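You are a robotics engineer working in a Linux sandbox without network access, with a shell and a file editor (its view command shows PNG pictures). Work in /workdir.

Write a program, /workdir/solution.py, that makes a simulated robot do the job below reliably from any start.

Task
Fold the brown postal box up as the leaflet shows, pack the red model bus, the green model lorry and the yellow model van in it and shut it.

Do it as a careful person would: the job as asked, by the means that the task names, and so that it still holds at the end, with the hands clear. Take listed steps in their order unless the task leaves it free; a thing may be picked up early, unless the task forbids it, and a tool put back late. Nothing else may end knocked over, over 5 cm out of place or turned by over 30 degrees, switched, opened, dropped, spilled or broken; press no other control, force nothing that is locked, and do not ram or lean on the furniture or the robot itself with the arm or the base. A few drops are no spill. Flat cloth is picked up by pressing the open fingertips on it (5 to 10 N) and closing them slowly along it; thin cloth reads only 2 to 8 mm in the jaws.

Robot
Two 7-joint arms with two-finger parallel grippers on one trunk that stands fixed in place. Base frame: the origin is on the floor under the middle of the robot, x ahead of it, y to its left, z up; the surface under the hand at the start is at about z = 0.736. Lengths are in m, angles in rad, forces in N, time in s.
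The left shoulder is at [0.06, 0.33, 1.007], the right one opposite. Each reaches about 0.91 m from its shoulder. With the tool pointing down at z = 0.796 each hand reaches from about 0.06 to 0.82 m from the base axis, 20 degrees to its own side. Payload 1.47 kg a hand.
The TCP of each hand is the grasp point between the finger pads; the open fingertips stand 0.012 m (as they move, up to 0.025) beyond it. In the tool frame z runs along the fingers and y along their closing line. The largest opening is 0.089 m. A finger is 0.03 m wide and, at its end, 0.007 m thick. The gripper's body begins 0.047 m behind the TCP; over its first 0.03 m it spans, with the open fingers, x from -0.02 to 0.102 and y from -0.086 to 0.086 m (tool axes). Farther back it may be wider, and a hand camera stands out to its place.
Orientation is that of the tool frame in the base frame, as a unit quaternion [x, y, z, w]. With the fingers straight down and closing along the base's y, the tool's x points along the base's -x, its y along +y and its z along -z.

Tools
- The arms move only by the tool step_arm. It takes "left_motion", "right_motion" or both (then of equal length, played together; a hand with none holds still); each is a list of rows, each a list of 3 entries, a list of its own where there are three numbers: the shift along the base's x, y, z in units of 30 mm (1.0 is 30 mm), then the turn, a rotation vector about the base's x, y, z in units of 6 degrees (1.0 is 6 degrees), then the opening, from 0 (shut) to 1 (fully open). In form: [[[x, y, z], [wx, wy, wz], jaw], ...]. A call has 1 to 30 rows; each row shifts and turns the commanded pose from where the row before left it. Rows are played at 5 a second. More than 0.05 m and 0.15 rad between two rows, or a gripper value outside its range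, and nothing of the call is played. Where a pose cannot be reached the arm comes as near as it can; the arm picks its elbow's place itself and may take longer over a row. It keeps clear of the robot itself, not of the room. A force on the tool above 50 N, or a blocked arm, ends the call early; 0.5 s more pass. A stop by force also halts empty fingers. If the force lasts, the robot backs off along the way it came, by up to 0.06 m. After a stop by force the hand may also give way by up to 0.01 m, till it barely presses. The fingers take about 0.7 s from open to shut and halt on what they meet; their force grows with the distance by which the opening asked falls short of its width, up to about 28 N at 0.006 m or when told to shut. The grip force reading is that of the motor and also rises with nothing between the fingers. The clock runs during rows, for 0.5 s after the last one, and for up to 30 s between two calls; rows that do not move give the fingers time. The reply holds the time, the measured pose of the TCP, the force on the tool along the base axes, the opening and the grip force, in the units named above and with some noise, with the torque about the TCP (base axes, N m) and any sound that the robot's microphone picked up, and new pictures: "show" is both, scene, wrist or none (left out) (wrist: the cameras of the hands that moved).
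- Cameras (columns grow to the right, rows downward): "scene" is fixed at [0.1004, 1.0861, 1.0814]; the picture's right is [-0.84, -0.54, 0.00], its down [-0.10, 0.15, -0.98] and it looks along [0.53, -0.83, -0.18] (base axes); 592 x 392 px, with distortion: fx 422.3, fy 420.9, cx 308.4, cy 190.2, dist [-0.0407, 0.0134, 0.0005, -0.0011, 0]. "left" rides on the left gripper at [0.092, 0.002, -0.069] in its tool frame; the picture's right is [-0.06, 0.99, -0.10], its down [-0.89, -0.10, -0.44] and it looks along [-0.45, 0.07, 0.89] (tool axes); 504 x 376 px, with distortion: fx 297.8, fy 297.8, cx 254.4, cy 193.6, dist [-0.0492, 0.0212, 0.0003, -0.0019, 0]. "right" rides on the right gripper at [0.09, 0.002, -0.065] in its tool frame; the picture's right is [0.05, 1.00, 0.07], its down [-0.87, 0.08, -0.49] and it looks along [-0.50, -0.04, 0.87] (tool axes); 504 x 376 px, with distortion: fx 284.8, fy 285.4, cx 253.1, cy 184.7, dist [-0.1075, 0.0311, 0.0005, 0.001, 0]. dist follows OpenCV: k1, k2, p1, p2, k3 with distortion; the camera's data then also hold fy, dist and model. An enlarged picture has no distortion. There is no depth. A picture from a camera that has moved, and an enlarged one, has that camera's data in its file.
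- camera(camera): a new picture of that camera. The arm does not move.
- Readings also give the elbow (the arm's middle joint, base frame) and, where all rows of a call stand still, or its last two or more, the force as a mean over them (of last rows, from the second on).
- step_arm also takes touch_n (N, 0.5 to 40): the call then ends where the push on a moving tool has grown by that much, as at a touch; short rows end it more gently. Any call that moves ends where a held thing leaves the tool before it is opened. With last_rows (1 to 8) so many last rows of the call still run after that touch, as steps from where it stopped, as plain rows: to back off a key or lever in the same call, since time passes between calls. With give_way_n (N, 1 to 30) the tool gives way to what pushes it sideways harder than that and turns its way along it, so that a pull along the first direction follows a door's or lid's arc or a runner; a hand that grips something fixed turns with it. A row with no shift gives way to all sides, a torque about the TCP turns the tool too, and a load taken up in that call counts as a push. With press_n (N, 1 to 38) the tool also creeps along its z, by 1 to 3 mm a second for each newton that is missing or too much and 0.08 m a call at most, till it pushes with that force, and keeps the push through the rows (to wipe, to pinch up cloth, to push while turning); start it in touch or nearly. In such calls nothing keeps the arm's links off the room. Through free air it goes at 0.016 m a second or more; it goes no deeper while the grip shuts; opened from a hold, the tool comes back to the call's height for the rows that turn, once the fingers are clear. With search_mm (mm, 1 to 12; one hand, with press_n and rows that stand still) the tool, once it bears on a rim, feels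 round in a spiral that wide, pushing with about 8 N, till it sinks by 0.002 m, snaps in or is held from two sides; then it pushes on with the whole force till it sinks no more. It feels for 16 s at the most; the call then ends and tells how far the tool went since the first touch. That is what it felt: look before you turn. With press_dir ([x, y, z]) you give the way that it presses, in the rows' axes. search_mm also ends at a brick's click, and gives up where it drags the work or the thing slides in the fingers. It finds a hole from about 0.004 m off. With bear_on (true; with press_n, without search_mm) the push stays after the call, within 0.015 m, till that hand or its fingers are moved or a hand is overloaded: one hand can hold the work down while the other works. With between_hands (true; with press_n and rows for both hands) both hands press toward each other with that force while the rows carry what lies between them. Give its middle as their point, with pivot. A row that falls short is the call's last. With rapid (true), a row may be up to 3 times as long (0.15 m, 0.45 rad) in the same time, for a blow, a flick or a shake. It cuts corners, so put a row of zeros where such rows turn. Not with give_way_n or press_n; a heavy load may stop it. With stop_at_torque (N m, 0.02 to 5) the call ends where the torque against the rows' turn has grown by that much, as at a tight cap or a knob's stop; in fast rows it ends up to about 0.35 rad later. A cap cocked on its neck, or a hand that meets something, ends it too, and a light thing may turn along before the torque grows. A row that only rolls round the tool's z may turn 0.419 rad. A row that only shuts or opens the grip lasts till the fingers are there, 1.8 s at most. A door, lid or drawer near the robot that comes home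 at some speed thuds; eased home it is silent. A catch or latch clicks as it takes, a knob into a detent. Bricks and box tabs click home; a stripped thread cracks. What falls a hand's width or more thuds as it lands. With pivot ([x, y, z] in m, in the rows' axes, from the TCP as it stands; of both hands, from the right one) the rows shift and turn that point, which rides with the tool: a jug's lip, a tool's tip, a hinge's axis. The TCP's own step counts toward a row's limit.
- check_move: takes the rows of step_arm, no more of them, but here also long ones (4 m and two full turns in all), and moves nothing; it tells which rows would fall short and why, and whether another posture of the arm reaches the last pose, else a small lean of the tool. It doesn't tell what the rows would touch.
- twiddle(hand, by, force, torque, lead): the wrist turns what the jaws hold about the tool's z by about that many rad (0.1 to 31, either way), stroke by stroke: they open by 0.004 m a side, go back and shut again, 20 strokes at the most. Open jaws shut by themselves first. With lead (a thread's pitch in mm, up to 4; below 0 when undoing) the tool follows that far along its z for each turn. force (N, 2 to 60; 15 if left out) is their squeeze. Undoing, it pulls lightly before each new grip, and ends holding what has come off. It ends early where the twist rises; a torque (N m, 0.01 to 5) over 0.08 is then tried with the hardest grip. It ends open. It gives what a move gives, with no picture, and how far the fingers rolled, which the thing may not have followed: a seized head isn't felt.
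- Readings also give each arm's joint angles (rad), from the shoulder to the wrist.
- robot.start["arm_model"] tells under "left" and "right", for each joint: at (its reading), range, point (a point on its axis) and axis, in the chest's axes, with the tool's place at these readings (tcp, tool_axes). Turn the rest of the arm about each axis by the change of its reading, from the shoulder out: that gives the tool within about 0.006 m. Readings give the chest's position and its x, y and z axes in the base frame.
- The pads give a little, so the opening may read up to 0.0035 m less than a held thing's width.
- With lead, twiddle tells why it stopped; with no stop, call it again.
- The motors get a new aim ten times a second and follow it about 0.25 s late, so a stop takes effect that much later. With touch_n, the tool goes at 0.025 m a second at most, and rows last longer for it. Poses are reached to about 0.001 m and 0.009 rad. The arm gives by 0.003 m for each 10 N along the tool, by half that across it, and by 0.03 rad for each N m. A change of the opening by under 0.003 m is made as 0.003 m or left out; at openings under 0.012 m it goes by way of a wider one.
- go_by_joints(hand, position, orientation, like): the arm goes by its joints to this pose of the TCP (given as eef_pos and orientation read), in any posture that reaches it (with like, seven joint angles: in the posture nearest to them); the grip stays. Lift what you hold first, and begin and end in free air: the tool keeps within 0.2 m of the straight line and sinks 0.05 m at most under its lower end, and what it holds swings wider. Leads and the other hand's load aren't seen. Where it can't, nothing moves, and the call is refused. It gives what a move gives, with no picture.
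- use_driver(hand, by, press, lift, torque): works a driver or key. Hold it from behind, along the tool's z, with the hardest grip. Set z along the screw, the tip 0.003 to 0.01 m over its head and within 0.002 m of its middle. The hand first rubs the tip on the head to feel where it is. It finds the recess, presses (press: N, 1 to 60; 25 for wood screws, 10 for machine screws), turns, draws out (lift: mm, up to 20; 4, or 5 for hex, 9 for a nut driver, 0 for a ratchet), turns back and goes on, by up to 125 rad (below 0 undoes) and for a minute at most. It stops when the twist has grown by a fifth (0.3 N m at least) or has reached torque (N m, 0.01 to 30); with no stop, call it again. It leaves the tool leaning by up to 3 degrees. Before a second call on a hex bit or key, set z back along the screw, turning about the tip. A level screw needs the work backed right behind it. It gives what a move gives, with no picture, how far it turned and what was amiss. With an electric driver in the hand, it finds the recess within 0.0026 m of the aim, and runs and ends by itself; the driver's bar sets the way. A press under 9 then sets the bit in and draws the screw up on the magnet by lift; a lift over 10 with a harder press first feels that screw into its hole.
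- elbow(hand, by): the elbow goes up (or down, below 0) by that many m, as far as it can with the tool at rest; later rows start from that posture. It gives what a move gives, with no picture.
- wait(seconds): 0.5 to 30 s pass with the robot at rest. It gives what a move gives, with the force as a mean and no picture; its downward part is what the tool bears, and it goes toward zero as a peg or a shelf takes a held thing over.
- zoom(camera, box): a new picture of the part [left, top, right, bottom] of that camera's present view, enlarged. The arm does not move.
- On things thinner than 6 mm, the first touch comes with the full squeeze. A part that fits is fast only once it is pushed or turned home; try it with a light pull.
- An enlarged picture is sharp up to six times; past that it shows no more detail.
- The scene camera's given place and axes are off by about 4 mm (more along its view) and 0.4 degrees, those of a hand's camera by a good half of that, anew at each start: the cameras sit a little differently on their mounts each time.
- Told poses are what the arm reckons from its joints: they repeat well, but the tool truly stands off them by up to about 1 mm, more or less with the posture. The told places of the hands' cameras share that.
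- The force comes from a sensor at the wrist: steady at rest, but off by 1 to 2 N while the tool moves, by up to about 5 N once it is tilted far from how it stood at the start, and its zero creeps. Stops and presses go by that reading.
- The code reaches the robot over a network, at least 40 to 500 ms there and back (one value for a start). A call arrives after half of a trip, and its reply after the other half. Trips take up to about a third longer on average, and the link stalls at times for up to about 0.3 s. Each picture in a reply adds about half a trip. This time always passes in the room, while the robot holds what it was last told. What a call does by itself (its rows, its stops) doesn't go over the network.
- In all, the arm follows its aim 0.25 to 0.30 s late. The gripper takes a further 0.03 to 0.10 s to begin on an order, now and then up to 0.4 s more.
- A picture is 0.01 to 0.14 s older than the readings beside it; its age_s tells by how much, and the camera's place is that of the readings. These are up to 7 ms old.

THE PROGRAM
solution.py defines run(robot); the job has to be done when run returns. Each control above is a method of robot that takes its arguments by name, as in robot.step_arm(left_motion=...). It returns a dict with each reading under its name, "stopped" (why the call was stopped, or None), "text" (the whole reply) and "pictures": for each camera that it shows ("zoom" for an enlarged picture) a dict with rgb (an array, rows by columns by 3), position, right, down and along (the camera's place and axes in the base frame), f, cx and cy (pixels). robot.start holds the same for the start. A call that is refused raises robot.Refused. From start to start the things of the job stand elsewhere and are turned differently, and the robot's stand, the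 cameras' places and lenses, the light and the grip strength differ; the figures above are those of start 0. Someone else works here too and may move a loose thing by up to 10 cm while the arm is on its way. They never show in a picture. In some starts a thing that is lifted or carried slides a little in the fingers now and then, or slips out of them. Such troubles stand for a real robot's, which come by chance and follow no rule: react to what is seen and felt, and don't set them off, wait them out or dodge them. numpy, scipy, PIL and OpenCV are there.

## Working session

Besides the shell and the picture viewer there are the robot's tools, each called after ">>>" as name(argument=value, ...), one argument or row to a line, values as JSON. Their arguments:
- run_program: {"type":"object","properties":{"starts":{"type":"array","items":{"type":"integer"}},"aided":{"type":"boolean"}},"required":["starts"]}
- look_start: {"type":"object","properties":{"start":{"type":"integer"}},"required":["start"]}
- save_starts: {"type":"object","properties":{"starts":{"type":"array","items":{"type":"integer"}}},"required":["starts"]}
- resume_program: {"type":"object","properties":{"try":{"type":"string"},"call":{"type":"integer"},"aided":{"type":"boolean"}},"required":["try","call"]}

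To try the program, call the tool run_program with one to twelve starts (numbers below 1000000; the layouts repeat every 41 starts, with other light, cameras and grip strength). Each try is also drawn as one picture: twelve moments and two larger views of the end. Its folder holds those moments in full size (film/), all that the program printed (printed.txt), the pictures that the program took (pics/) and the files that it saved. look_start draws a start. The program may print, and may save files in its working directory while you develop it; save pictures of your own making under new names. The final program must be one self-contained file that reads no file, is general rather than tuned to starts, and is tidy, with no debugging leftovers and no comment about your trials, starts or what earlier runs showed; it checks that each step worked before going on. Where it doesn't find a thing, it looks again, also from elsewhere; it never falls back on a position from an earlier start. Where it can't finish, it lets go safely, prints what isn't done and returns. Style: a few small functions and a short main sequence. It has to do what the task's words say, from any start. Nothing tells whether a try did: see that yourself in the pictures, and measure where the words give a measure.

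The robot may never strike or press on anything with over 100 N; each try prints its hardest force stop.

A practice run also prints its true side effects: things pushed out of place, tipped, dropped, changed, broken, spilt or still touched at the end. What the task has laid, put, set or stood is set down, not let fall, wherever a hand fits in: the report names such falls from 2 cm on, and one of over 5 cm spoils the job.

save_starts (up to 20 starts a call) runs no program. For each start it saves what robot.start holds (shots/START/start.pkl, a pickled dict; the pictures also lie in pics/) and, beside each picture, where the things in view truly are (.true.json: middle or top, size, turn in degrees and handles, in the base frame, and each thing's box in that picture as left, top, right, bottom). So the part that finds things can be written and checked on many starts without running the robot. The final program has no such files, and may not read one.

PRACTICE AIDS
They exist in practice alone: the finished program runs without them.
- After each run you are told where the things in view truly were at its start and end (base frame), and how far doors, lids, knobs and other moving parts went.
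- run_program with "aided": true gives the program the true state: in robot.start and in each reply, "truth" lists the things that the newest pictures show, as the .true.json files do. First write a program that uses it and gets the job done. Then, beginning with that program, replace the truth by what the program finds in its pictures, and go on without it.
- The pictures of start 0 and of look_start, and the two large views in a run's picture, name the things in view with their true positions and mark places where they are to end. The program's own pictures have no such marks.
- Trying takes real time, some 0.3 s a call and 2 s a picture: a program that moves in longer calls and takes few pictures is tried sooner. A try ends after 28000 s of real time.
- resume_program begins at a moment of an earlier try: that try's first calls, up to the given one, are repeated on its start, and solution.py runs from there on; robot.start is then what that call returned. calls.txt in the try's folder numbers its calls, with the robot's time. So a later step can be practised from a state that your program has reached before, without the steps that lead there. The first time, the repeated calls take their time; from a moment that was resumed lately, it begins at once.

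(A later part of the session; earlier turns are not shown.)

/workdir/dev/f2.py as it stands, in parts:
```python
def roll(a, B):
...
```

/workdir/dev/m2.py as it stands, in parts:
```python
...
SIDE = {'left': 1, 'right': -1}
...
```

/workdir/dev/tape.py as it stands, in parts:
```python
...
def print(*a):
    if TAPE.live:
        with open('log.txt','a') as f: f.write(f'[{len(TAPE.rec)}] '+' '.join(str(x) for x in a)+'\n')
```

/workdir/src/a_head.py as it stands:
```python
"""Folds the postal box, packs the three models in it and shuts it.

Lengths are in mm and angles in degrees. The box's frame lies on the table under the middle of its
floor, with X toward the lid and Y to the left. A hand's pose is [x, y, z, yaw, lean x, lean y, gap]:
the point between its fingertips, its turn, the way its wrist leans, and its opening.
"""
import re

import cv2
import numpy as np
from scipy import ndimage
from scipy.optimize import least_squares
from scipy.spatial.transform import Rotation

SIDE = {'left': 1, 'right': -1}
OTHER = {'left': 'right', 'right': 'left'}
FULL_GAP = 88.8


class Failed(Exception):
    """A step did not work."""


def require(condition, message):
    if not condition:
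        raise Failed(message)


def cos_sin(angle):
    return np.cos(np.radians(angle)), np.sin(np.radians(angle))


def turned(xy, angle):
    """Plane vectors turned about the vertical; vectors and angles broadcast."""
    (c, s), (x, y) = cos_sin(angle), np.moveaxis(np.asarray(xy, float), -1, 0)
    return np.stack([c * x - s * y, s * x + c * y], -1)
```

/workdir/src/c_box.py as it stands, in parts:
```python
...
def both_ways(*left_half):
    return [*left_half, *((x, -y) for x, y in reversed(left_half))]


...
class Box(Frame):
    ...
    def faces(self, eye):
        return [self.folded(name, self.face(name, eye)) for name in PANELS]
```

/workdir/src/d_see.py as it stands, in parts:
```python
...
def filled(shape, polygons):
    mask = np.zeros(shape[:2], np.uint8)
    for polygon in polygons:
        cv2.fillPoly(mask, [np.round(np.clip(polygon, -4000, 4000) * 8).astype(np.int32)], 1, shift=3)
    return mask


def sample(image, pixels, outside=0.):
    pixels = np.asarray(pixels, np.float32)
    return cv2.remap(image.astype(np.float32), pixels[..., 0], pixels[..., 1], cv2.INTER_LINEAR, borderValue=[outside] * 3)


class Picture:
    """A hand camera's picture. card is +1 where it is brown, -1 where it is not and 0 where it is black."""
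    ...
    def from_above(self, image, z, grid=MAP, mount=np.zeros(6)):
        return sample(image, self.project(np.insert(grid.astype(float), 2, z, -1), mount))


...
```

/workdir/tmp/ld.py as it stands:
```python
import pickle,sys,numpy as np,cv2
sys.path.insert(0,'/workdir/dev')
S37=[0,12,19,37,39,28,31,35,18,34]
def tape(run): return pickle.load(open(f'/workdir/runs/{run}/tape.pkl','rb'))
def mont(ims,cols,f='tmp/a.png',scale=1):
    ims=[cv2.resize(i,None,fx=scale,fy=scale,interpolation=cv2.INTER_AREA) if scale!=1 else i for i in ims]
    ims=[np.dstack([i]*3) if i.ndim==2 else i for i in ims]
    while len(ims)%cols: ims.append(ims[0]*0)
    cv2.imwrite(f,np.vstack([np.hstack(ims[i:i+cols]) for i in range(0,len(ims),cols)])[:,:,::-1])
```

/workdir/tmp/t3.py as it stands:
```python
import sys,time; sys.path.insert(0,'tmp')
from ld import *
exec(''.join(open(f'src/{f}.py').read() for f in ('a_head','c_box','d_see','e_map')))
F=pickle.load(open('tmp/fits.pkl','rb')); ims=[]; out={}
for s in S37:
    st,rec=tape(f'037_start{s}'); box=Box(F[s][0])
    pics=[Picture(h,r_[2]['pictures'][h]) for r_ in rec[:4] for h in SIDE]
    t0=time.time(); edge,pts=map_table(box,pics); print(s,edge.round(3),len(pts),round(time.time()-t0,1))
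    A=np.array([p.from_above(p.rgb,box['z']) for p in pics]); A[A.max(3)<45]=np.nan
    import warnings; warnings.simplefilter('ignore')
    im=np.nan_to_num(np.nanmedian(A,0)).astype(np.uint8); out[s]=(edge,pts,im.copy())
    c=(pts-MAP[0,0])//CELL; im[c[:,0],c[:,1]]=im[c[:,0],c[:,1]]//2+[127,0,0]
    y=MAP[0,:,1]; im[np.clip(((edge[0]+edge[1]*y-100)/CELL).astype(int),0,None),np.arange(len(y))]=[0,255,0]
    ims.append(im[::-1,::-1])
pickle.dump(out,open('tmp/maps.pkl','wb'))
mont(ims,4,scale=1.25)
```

View /workdir/tmp/a.png

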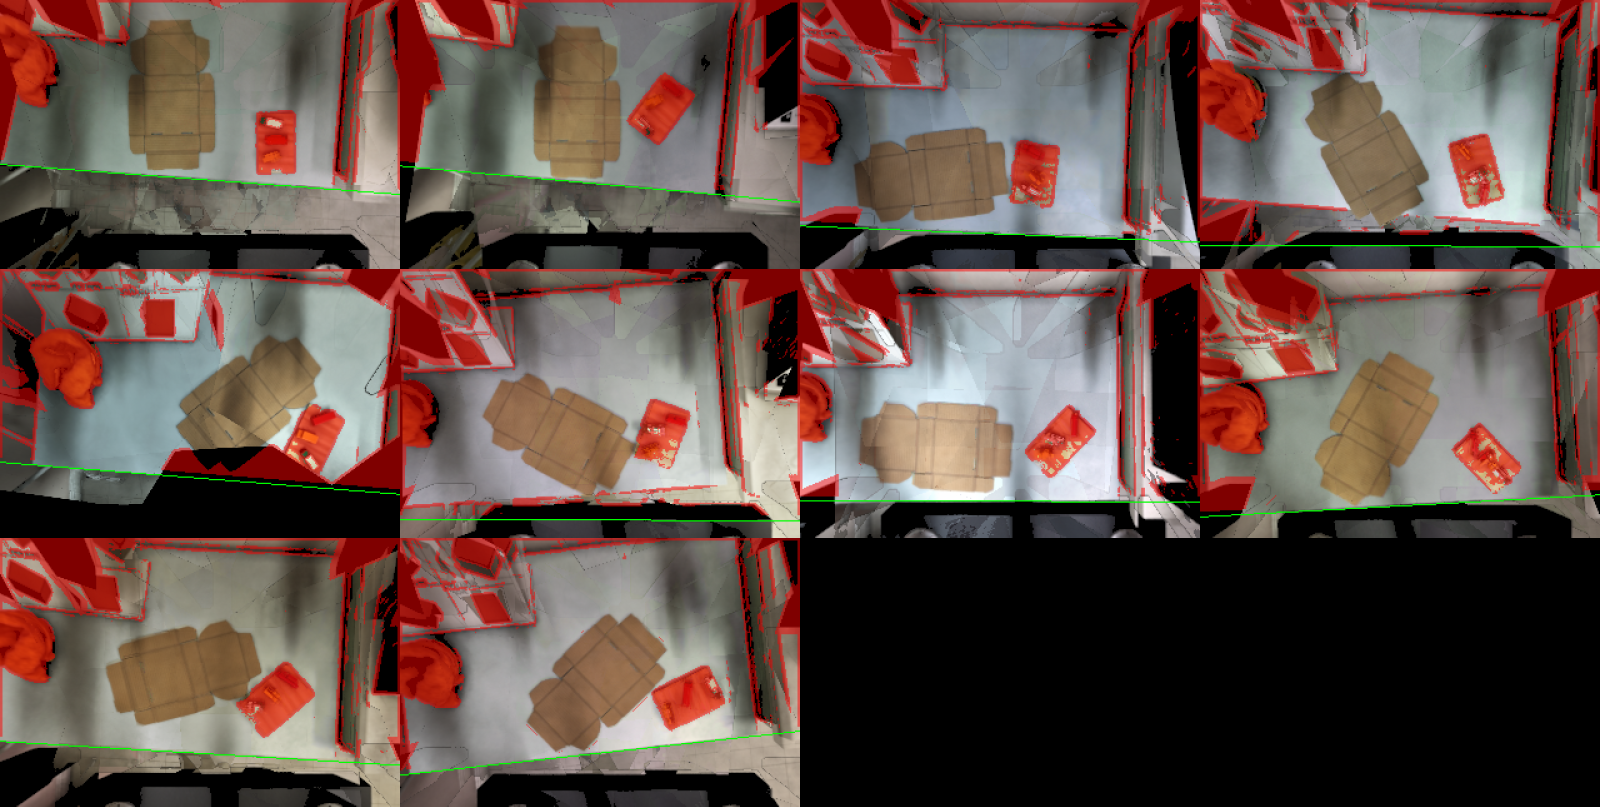

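```bash
cd /workdir && cat > src/e_map.py <<'E'
def front_edge(steps, views):
    """The line x = a + b y, farthest from the robot, along which the views agree that the shade steps."""
    offsets, slopes, y = np.arange(130, 470, 2), np.arange(-.2, .2, .005), np.arange(-320, 480, CELL)
    x = offsets[:, None, None] + slopes[:, None] * y
    cells = (np.stack(np.broadcast_arrays(y, x), -1).reshape(-1, len(y), 2) - MAP[0, 0, ::-1]) / CELL
    support = (sample(steps, cells).sum(1) / (sample(views, cells).sum(1) + 60)).reshape(x.shape[:2])
    best = support.max(1)
    DBG.append(best)
    row = np.flatnonzero((best == ndimage.maximum_filter1d(best, 15)) & (best > .6 * best.max()))[-1]
    return offsets[row], slopes[support[row].argmax()]


def map_table(box, pictures):
    """The table's front edge, and the points of whatever stands on the table besides the box."""
    marks = steps = views = 0
    for hand in SIDE:
        own = [p for p in pictures if p.hand == hand]
        fingers = ndimage.binary_dilation(np.max([p.rgb.max(2) for p in own], 0) < 60, iterations=8)
        for p in own:
            view = ndimage.binary_erosion(p.from_above(~fingers, box['z']) > .99, iterations=2) * 1
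            shade = p.from_above(np.log(cv2.GaussianBlur(p.rgb, (0, 0), 1) + 20), box['z'])
            along, across = (abs(ndimage.gaussian_filter(shade, (.7, .7, 0), o)).max(2) for o in ((1, 0, 0), (0, 1, 0)))
            sharp = ndimage.white_tophat(np.hypot(along, across), 5)
            marks += view * ((sharp > .04) | (p.from_above(p.warmth, box['z']) > .22))
            steps += view * np.minimum(sharp / .02, 1) * (along > 2 * across)
            views += view
    blank = filled(MAP.shape, [(f[:, :2] - MAP[0, 0])[:, ::-1] / CELL for f in box.faces(pictures[0].eye)])
    beside = ~ndimage.binary_dilation(blank, iterations=3)
    edge = front_edge(steps * beside, views * beside)
    return edge, MAP[(2 * marks > views) & beside & (MAP[..., 0] > edge[0] + edge[1] * MAP[..., 1] + 14)]


E
sed -i 's/^F=pickle/DBG=[]; F=pickle/; s/print(s,edge.round(3),len(pts),round(time.time()-t0,1))/b=DBG[-1]; print(s,np.round(edge,3).tolist(),len(pts),[(130+2*int(i),round(float(b[i]),2)) for i in np.flatnonzero(b==ndimage.maximum_filter1d(b,15)) if b[i]>.12])/' tmp/t3.py; python3 tmp/t3.py
```

```text
0 [380.0, 0.075] 5694 [(160, 0.89), (210, 0.48), (280, 0.19), (380, 0.91), (448, 0.22), (468, 0.2)]
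12 [364.0, 0.09] 3484 [(168, 0.87), (220, 0.46), (288, 0.2), (364, 0.84), (438, 0.15)]
19 [210.0, 0.04] 7327 [(160, 0.88), (210, 0.86), (306, 0.22), (378, 0.13), (438, 0.18)]
37 [266.0, 0.08] 7639 [(172, 0.86), (220, 0.54), (266, 0.82), (296, 0.37), (344, 0.21)]
39 [278.0, 0.095] 8298 [(200, 0.29), (278, 0.71), (330, 0.39), (346, 0.38), (398, 0.2), (448, 0.18), (466, 0.2)]
28 [244.0, -0.07] 6948 [(156, 0.84), (208, 0.57), (244, 0.76), (364, 0.21), (386, 0.18), (468, 0.34)]
31 [216.0, 0.0] 6313 [(172, 0.87), (216, 0.89), (352, 0.13), (384, 0.19), (448, 0.17)]
35 [206.0, -0.055] 8929 [(156, 0.86), (206, 0.87)]
18 [266.0, 0.06] 8160 [(160, 0.83), (212, 0.45), (266, 0.76), (458, 0.21)]
34 [282.0, -0.115] 8799 [(152, 0.88), (208, 0.6), (282, 0.87), (422, 0.12), (460, 0.2)]
```

```bash
cd /workdir && python3 - <<'E'
s=open('src/e_map.py').read()
s=s.replace("    DBG.append(best)\n","")
s=s.replace('''    """The table's front edge, and the points of whatever stands on the table besides the box."""''','''    """Finds the table's front edge and whatever stands on it: what most views show as brown or sharp."""''')
i=s.index("    return edge, MAP[")
s=s[:i]+'''    taken = (2 * marks > views) & beside & (MAP[..., 0] > edge[0] + edge[1] * MAP[..., 1] + 14)
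    areas = ndimage.label(ndimage.distance_transform_edt(~taken, CELL) > 40)[0]
    free = ndimage.distance_transform_edt(areas != np.median(areas[blank > 0]), CELL) < 40
    return Table(edge, ndimage.distance_transform_edt(free, CELL) - ndimage.distance_transform_edt(~free, CELL))


'''
open('src/e_map.py','w').write(s)
E
cat > src/f_plan.py <<'E'
# ---------------------------------------------------------------- where to work

class Table:
    def __init__(self, edge, room):
        self.edge, self.room = edge, room

    def depth(self, xy):
        """How far points are behind the front edge."""
        return xy[..., 0] - self.edge[0] - self.edge[1] * xy[..., 1]

    def clearance(self, xy):
        return ndimage.map_coordinates(self.room, np.moveaxis((xy - MAP[0, 0]) / CELL, -1, 0), order=1, mode='nearest')


def around(*left_half):
    corners = np.array(both_ways(*left_half), float)
    return np.vstack([np.linspace(a, b, int(np.linalg.norm(b - a) / 25) + 1, endpoint=False)
                      for a, b in zip(corners, np.roll(corners, -1, 0))])


def placed(places, points):
    """Box-frame points in the base frame, for each place [x, y, yaw]."""
    return places[..., None, :2] + turned(points, places[..., None, 2])


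BLANK = around((-180, 82), (-127, 126), (-107, 137), (107, 137), (233, 125), (298, 66))
TRAY = around((-73, 88), (130, 88), (177, 125), (233, 125), (298, 66))

# For each stage: the card's outline, further room for the hands, the farthest and nearest places of
# each wrist, the X that must be on the table, and the Xs at which a hand can slide the card.
Stage = namedtuple('Stage', 'outline room left right supported handles')
WALLS = Stage(BLANK, around((-140, 168), (140, 168)), [(-215, 38), (-215, -10), (126, 111)], [(126, -111), (112, -78)], -132, (190, -125))
WINGS = Stage(TRAY, around((165, 165), (230, 165)), [(200, 163), (190, 107)], [(200, -163), (190, -107)], 0, (190,))
BACK = Stage(TRAY, around((298, 30), (335, 30)), [(340, 0)], [(-70, -55)], -50, (190,))
SHUT = Stage(TRAY * (.8, .8), around((-73, 130), (73, 130)), [(-165, 10), (200, 10)], [(200, -60)], -90, (0,))


def overreach(places, hand, wrists):
    distance = np.linalg.norm(placed(places, wrists) - SHOULDER[hand], axis=-1)
    return np.maximum(distance - 705, 255 - distance).max(-1)


def strain(table, stage, places):
    """By how many mm each place falls short of the stage's needs; below 0 it has that much to spare."""
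    faults = [6 - table.clearance(placed(places, np.vstack([stage.outline, stage.room]))).min(-1),
              overreach(places, 'left', stage.left), overreach(places, 'right', stage.right),
              -table.depth(placed(places, [(stage.supported, 0)]))[..., 0], 3 * (abs(places[..., 2]) - 26)]
    if stage is WALLS:
        # A finger can't get under the inner wall's end if that lies right on the table's edge.
        faults.append(13 - abs(table.depth(placed(places, [(-179, -10)]))[..., 0]))
    return np.max(faults, 0)


def best_place(table, stage, now):
    yaws = [now[2]] if stage is SHUT else np.arange(-21, 22, 3)
    places = np.stack(np.meshgrid(np.arange(340, 640, 4), np.arange(-60, 300, 8), yaws), -1).reshape(-1, 3)
    costs = np.maximum(strain(table, stage, places), -15) + .15 * abs(places[:, 2])
    return places[(costs + .01 * np.linalg.norm(places[:, :2] - now[:2], axis=1)).argmin()]


def best_slide(table, stage, now, goal):
    """A shift, a turn about the card's middle and a shift, as (hand, X of its fingers, places on the way)."""
    middles = [placed(place, [(59, 0)])[0] for place in (now, goal)]
    spots = np.stack(np.meshgrid(np.arange(380, 700, 12), np.arange(-100, 400, 12)), -1).reshape(-1, 1, 2)
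    spots = np.vstack([spots, [[middles[1]]]])
    first, turn, last = (np.clip(np.linspace(0, 3, 37) - k, 0, 1)[:, None] for k in range(3))
    yaws = now[2] + turn * (goal[2] - now[2]) + 0 * spots[..., :1]
    xy = middles[0] + first * (spots - middles[0]) + last * (middles[1] - spots)
    ways = np.concatenate([xy - turned((59, 0), yaws[..., 0]), yaws], -1)
    outline = placed(ways, stage.outline)
    costs = (np.maximum(15 - table.clearance(outline).min(-1), 0) ** 2).mean(1)
    costs += .1 * np.maximum(-table.depth(outline).min(-1), 0).mean(1) + .01 * np.linalg.norm(np.diff(xy, axis=1), axis=2).sum(1)
    options = []
    for hand, handle in product(SIDE, stage.handles):
        faults = np.maximum(overreach(ways, hand, [(handle, 0)]) + 15, 55 - table.depth(placed(ways, [(handle, 0)]))[..., 0])
        total = costs + 5 * np.maximum(faults.max(1), 0) + .01 * faults.max(1)
        options.append((total.min(), hand, handle, ways[total.argmin()]))
    return min(options, key=lambda option: option[0])[1:]


E
sed -i 's/^import re$/import re\nfrom collections import namedtuple\nfrom itertools import product/; s/^FULL_GAP = 88.8/SHOULDER = {hand: np.array([60, 330 * s]) for hand, s in SIDE.items()}\nFULL_GAP = 88.8/' src/a_head.py
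cat > tmp/t4.py <<'E'
import sys,time; sys.path.insert(0,'tmp')
from ld import *
exec(''.join(open(f'src/{f}.py').read() for f in ('a_head','c_box','d_see','e_map','f_plan')))
F=pickle.load(open('tmp/fits.pkl','rb')); M=pickle.load(open('tmp/maps.pkl','rb')); ims=[]
for s in S37:
    st,rec=tape(f'037_start{s}'); box=Box(F[s][0])
    pics=[Picture(h,r_[2]['pictures'][h]) for r_ in rec[:4] for h in SIDE]
    table=map_table(box,pics); im=M[s][2].copy(); im[table.room<0]//=3
    now=np.array([box['x'],box['y'],box['yaw']]); o=f'{s}:'; t0=time.time()
    draw=lambda p,pts,c: cv2.polylines(im,[((placed(p,pts)-MAP[0,0])[:,::-1]/CELL).round().astype(np.int32)],True,c,1)
    for stage,c in ((WALLS,(255,0,0)),(WINGS,(0,255,0)),(BACK,(0,0,255)),(SHUT,(255,255,0))):
        goal=best_place(table,stage,now); a,b=strain(table,stage,now),strain(table,stage,goal)
        if a>max(0,b+4):
            h,x,way=best_slide(table,stage,now,goal); ol=placed(way,stage.outline)
            o+=f' | {goal.round().astype(int).tolist()} {b:.0f} {h[0]}{x} cl{table.clearance(ol)[2:].min():.0f} oh{-table.depth(ol).min():.0f} r{overreach(way,h,[(x,0)]).max():.0f}'
            if stage is WALLS:
                for p in way[12:25:4]: draw(p,stage.outline,(255,255,255))
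            now=goal; draw(now,stage.outline,c)
        else: o+=f' | ok {a:.0f}'
    print(o,round(time.time()-t0,1)); ims.append(im[::-1,::-1])
mont(ims,4,scale=1.25)
E
python3 tmp/t4.py
```

```text
0: | [536, 108, 0] -16 l-125 cl28 oh38 r-160 | [484, 84, 0] -19 l190 cl90 oh-18 r-3 | [440, 140, 21] -4 l190 cl63 oh54 r-42 | [452, 44, 21] 14 l0 cl57 oh34 r-170 1.3
12: | [528, 212, -21] -12 l-125 cl23 oh51 r-104 | [440, 164, 0] -16 l190 cl62 oh20 r-33 | [432, 132, 21] -11 l190 cl65 oh49 r-76 | [440, 68, 21] 14 l0 cl43 oh28 r-166 1.2
19: | [420, 4, -9] -16 l190 cl-64 oh98 r-52 | [368, 156, 0] -15 l190 cl-65 oh-13 r-52 | ok -15 | [420, 172, 0] 10 l0 cl29 oh-91 r-99 1.0
37: | [412, 100, 15] -13 l190 cl11 oh93 r-140 | ok -16 | [372, 108, 0] -16 l190 cl28 oh-2 r-140 | ok -3 0.9
39: | [516, -4, -21] -7 l-125 cl9 oh-34 r-191 | [428, -4, 0] -17 r190 cl8 oh3 r-21 | [348, 52, 0] -15 r190 cl25 oh16 r-59 | [388, 12, 0] -19 l0 cl52 oh0 r-145 1.1
28: | [512, 148, -3] -15 l190 cl10 oh87 r-35 | [464, 124, 0] -17 l190 cl71 oh-146 r-35 | [384, 148, 0] -17 l190 cl75 oh-71 r-76 | [412, 124, 0] -16 l0 cl86 oh-87 r-117 1.1
31: | [520, 164, -12] -16 l190 cl12 oh53 r-27 | [460, 132, 0] -16 l190 cl49 oh-156 r-27 | [384, 148, 0] -17 l190 cl51 oh-95 r-83 | [420, 140, 0] -8 l0 cl74 oh-110 r-117 1.1
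35: | [468, 100, 0] -15 l190 cl-6 oh22 r-23 | ok -5 | [380, 132, 0] -16 l190 cl26 oh-103 r-64 | [396, 108, 0] -17 r0 cl81 oh-119 r-143 1.0
18: | [524, 124, -21] -12 l-125 cl11 oh-7 r-65 | [440, 124, 0] -16 l190 cl24 oh-73 r-8 | [380, 132, 0] -16 l190 cl29 oh-28 r-99 | [404, 116, 0] -16 l0 cl86 oh-43 r-121 1.2
34: | [540, 124, -18] -16 l190 cl2 oh91 r7 | [468, 92, 0] -17 l190 cl24 oh-98 r7 | [396, 148, 6] -15 l190 cl22 oh-57 r-61 | ok -0 1.0
```

View /workdir/tmp/a.png

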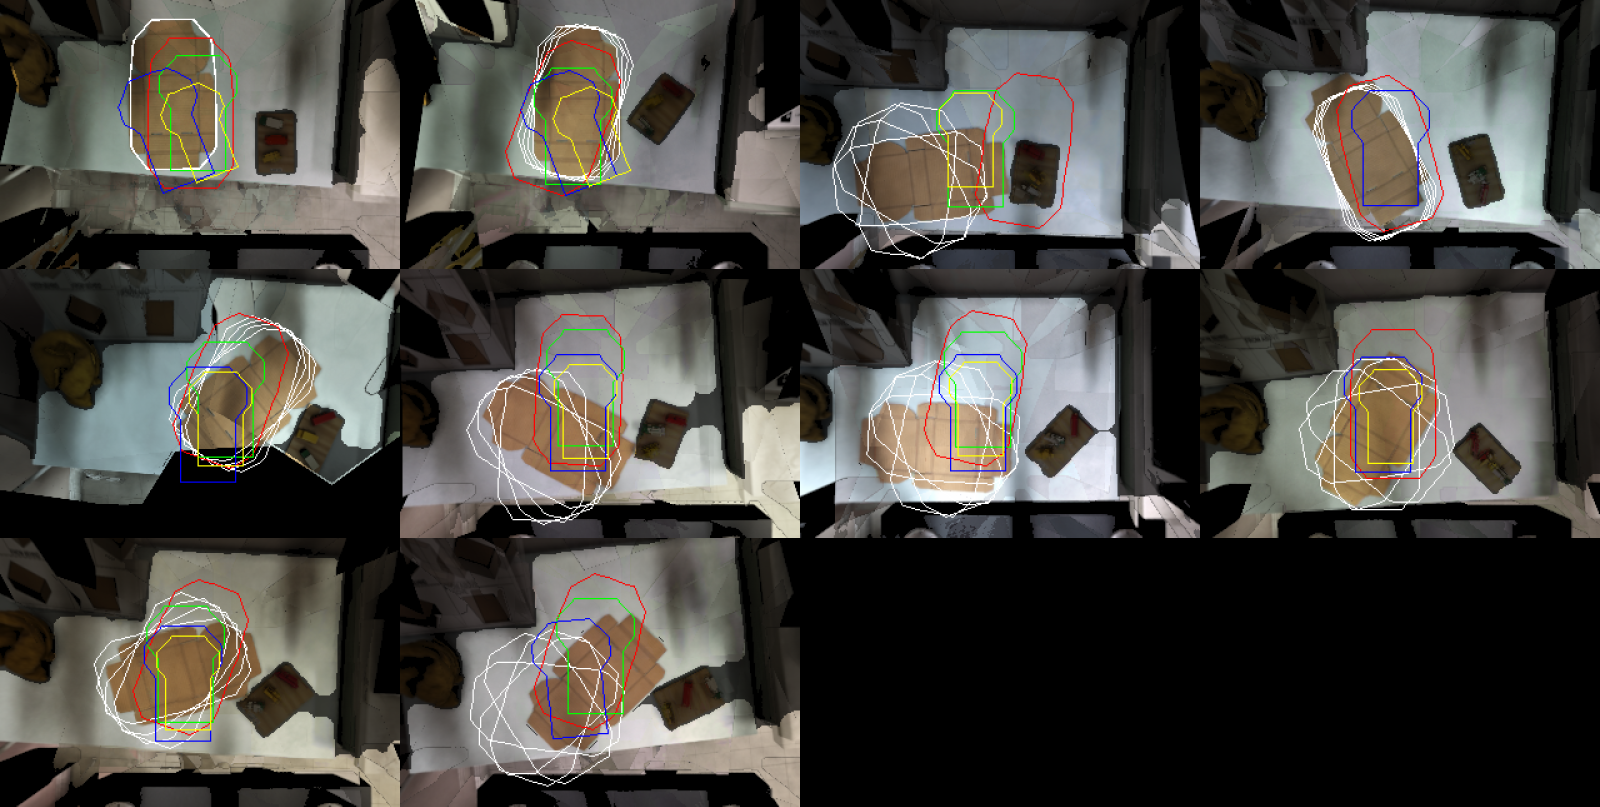

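```bash
cd /workdir && ls src dev && cat mk && cat src/a_head.py src/c_box.py
```

```text
dev:
aid.py
common.py
e1.py
e2.py
e3.py
e4.py
e5.py
e6.py
e7.py
e8.py
f1.py
f2.py
f3.py
f4.py
f4_edge.py
lib0.py
lib1.py
m.py
m2.py
s1.py
tape.py

src:
a_head.py
c_box.py
d_see.py
e_map.py
f_plan.py
#!/bin/bash
# usage: mk "files" [run call]
cd /workdir; : > solution.py
for f in $1; do cat dev/$f.py >> solution.py; done
if [ -n "$2" ]; then r=$(basename $(ls -d runs/$2*)); echo "RESUME=('$r',$3)" >> solution.py; echo $r; else echo "RESUME=None" >> solution.py; fi
cat dev/tape.py >> solution.py; python3 -m py_compile solution.py
"""Folds the postal box, packs the three models in it and shuts it.

Lengths are in mm and angles in degrees. The box's frame lies on the table under the middle of its
floor, with X toward the lid and Y to the left. A hand's pose is [x, y, z, yaw, lean x, lean y, gap]:
the point between its fingertips, its turn, the way its wrist leans, and its opening.
"""
import re
from collections import namedtuple
from itertools import product

import cv2
import numpy as np
from scipy import ndimage
from scipy.optimize import least_squares
from scipy.spatial.transform import Rotation

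SIDE = {'left': 1, 'right': -1}
OTHER = {'left': 'right', 'right': 'left'}
SHOULDER = {hand: np.array([60, 330 * s]) for hand, s in SIDE.items()}
FULL_GAP = 88.8


class Failed(Exception):
    """A step did not work."""


def require(condition, message):
    if not condition:
        raise Failed(message)


def cos_sin(angle):
    return np.cos(np.radians(angle)), np.sin(np.radians(angle))


def turned(xy, angle):
    """Plane vectors turned about the vertical; vectors and angles broadcast."""
    (c, s), (x, y) = cos_sin(angle), np.moveaxis(np.asarray(xy, float), -1, 0)
    return np.stack([c * x - s * y, s * x + c * y], -1)


# ---------------------------------------------------------------- the box

def both_ways(*left_half):
    return [*left_half, *((x, -y) for x, y in reversed(left_half))]


def box_pattern():
    """For each panel: the panel it hangs on, its crease's point nearest the origin, its flat outline."""
    panels = {
        'floor': (None, None, both_ways((-71.5, 86.5), (71.5, 86.5))),
        'front wall': ('floor', (-71.5, 0), both_ways((-71.5, 88), (-122.5, 88))),
        'wall top': ('front wall', (-122.5, 0), both_ways((-122.5, 88), (-129.5, 83.5))),
        'inner wall': ('wall top', (-129.5, 0), both_ways((-129.5, 83.5), (-177, 80.5), (-177, 65), (-180, 63), (-180, 31), (-177, 29))),
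        'back wall': ('floor', (71.5, 0), both_ways((71.5, 86.5), (122.6, 86.5))),
        'lid': ('back wall', (122.6, 0), both_ways((122.6, 83), (255.7, 83))),
        'flap': ('lid', (255.7, 0), both_ways((255.7, 77), (298, 65.5))),
    }
    side = np.array([(-68.2, 86.5), (-68.2, 137), (68.2, 137), (68.2, 86.5)])
    ear = np.array([(68.2, 89.5), (68.2, 135.3), (107, 135.3), (127, 125.5), (127, 89.5)])
    wing = np.array([(129, 82), (135, 95), (147, 107), (164.5, 119), (177, 124.5), (233, 124.5), (248, 82)])
    for name, s in SIDE.items():
        panels[f'{name} side'] = ('floor', (0, s * 86.5), side * (1, s))
        panels[f'{name} front ear'] = (f'{name} side', (-68.2, 0), ear * (-1, s))
        panels[f'{name} back ear'] = (f'{name} side', (68.2, 0), ear * (1, s))
        panels[f'{name} wing'] = ('lid', (0, s * 82), wing * (1, s))
    return panels


PANELS = box_pattern()


class Frame(dict):
    """A place on the table: x, y, z and yaw."""

    def point(self, local):
        local = np.asarray(local, float)
        return np.concatenate([turned(local[..., :2], self['yaw']), local[..., 2:]], -1) + [self[k] for k in 'xyz']

    def pose(self, local, yaw=0, lean=(0, 0), gap=0, pad=None):
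        """A hand's pose. With pad, the fingertip on that side is at the point, not the middle of the gap."""
        pose = np.array([*self.point(local), yaw + self['yaw'], *turned(lean, self['yaw']), gap])
        if pad is not None:
            across = tool_axes(pose)[:, 1]
            pose[:3] -= across * gap / 2 * np.sign(across[:2] @ turned(pad, self['yaw']))
        return pose


class Box(Frame):
    """The box's place and, under each panel's name, the angle of its crease."""

    def folded(self, name, points):
        """Where points of the flat panel (z = 0 in the middle of the card) are now, in the base frame."""
        while PANELS[name][0]:
            hinge = np.array([*PANELS[name][1], 0.])
            axis = np.cross(hinge, [0, 0, 1]) / np.linalg.norm(hinge)
            points = Rotation.from_rotvec(axis * self[name], degrees=True).apply(points - hinge) + hinge
            name = PANELS[name][0]
        return self.point(points + [0, 0, 1.5])

    def face(self, name, eye):
        """The flat outline of the panel's face that is turned to the eye."""
        origin, above = self.folded(name, np.array([[0., 0, 0], [0, 0, 1]]))
        return np.insert(np.array(PANELS[name][2], float), 2, np.copysign(1.5, (eye - origin) @ (above - origin)), 1)

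    def faces(self, eye):
        return [self.folded(name, self.face(name, eye)) for name in PANELS]
```

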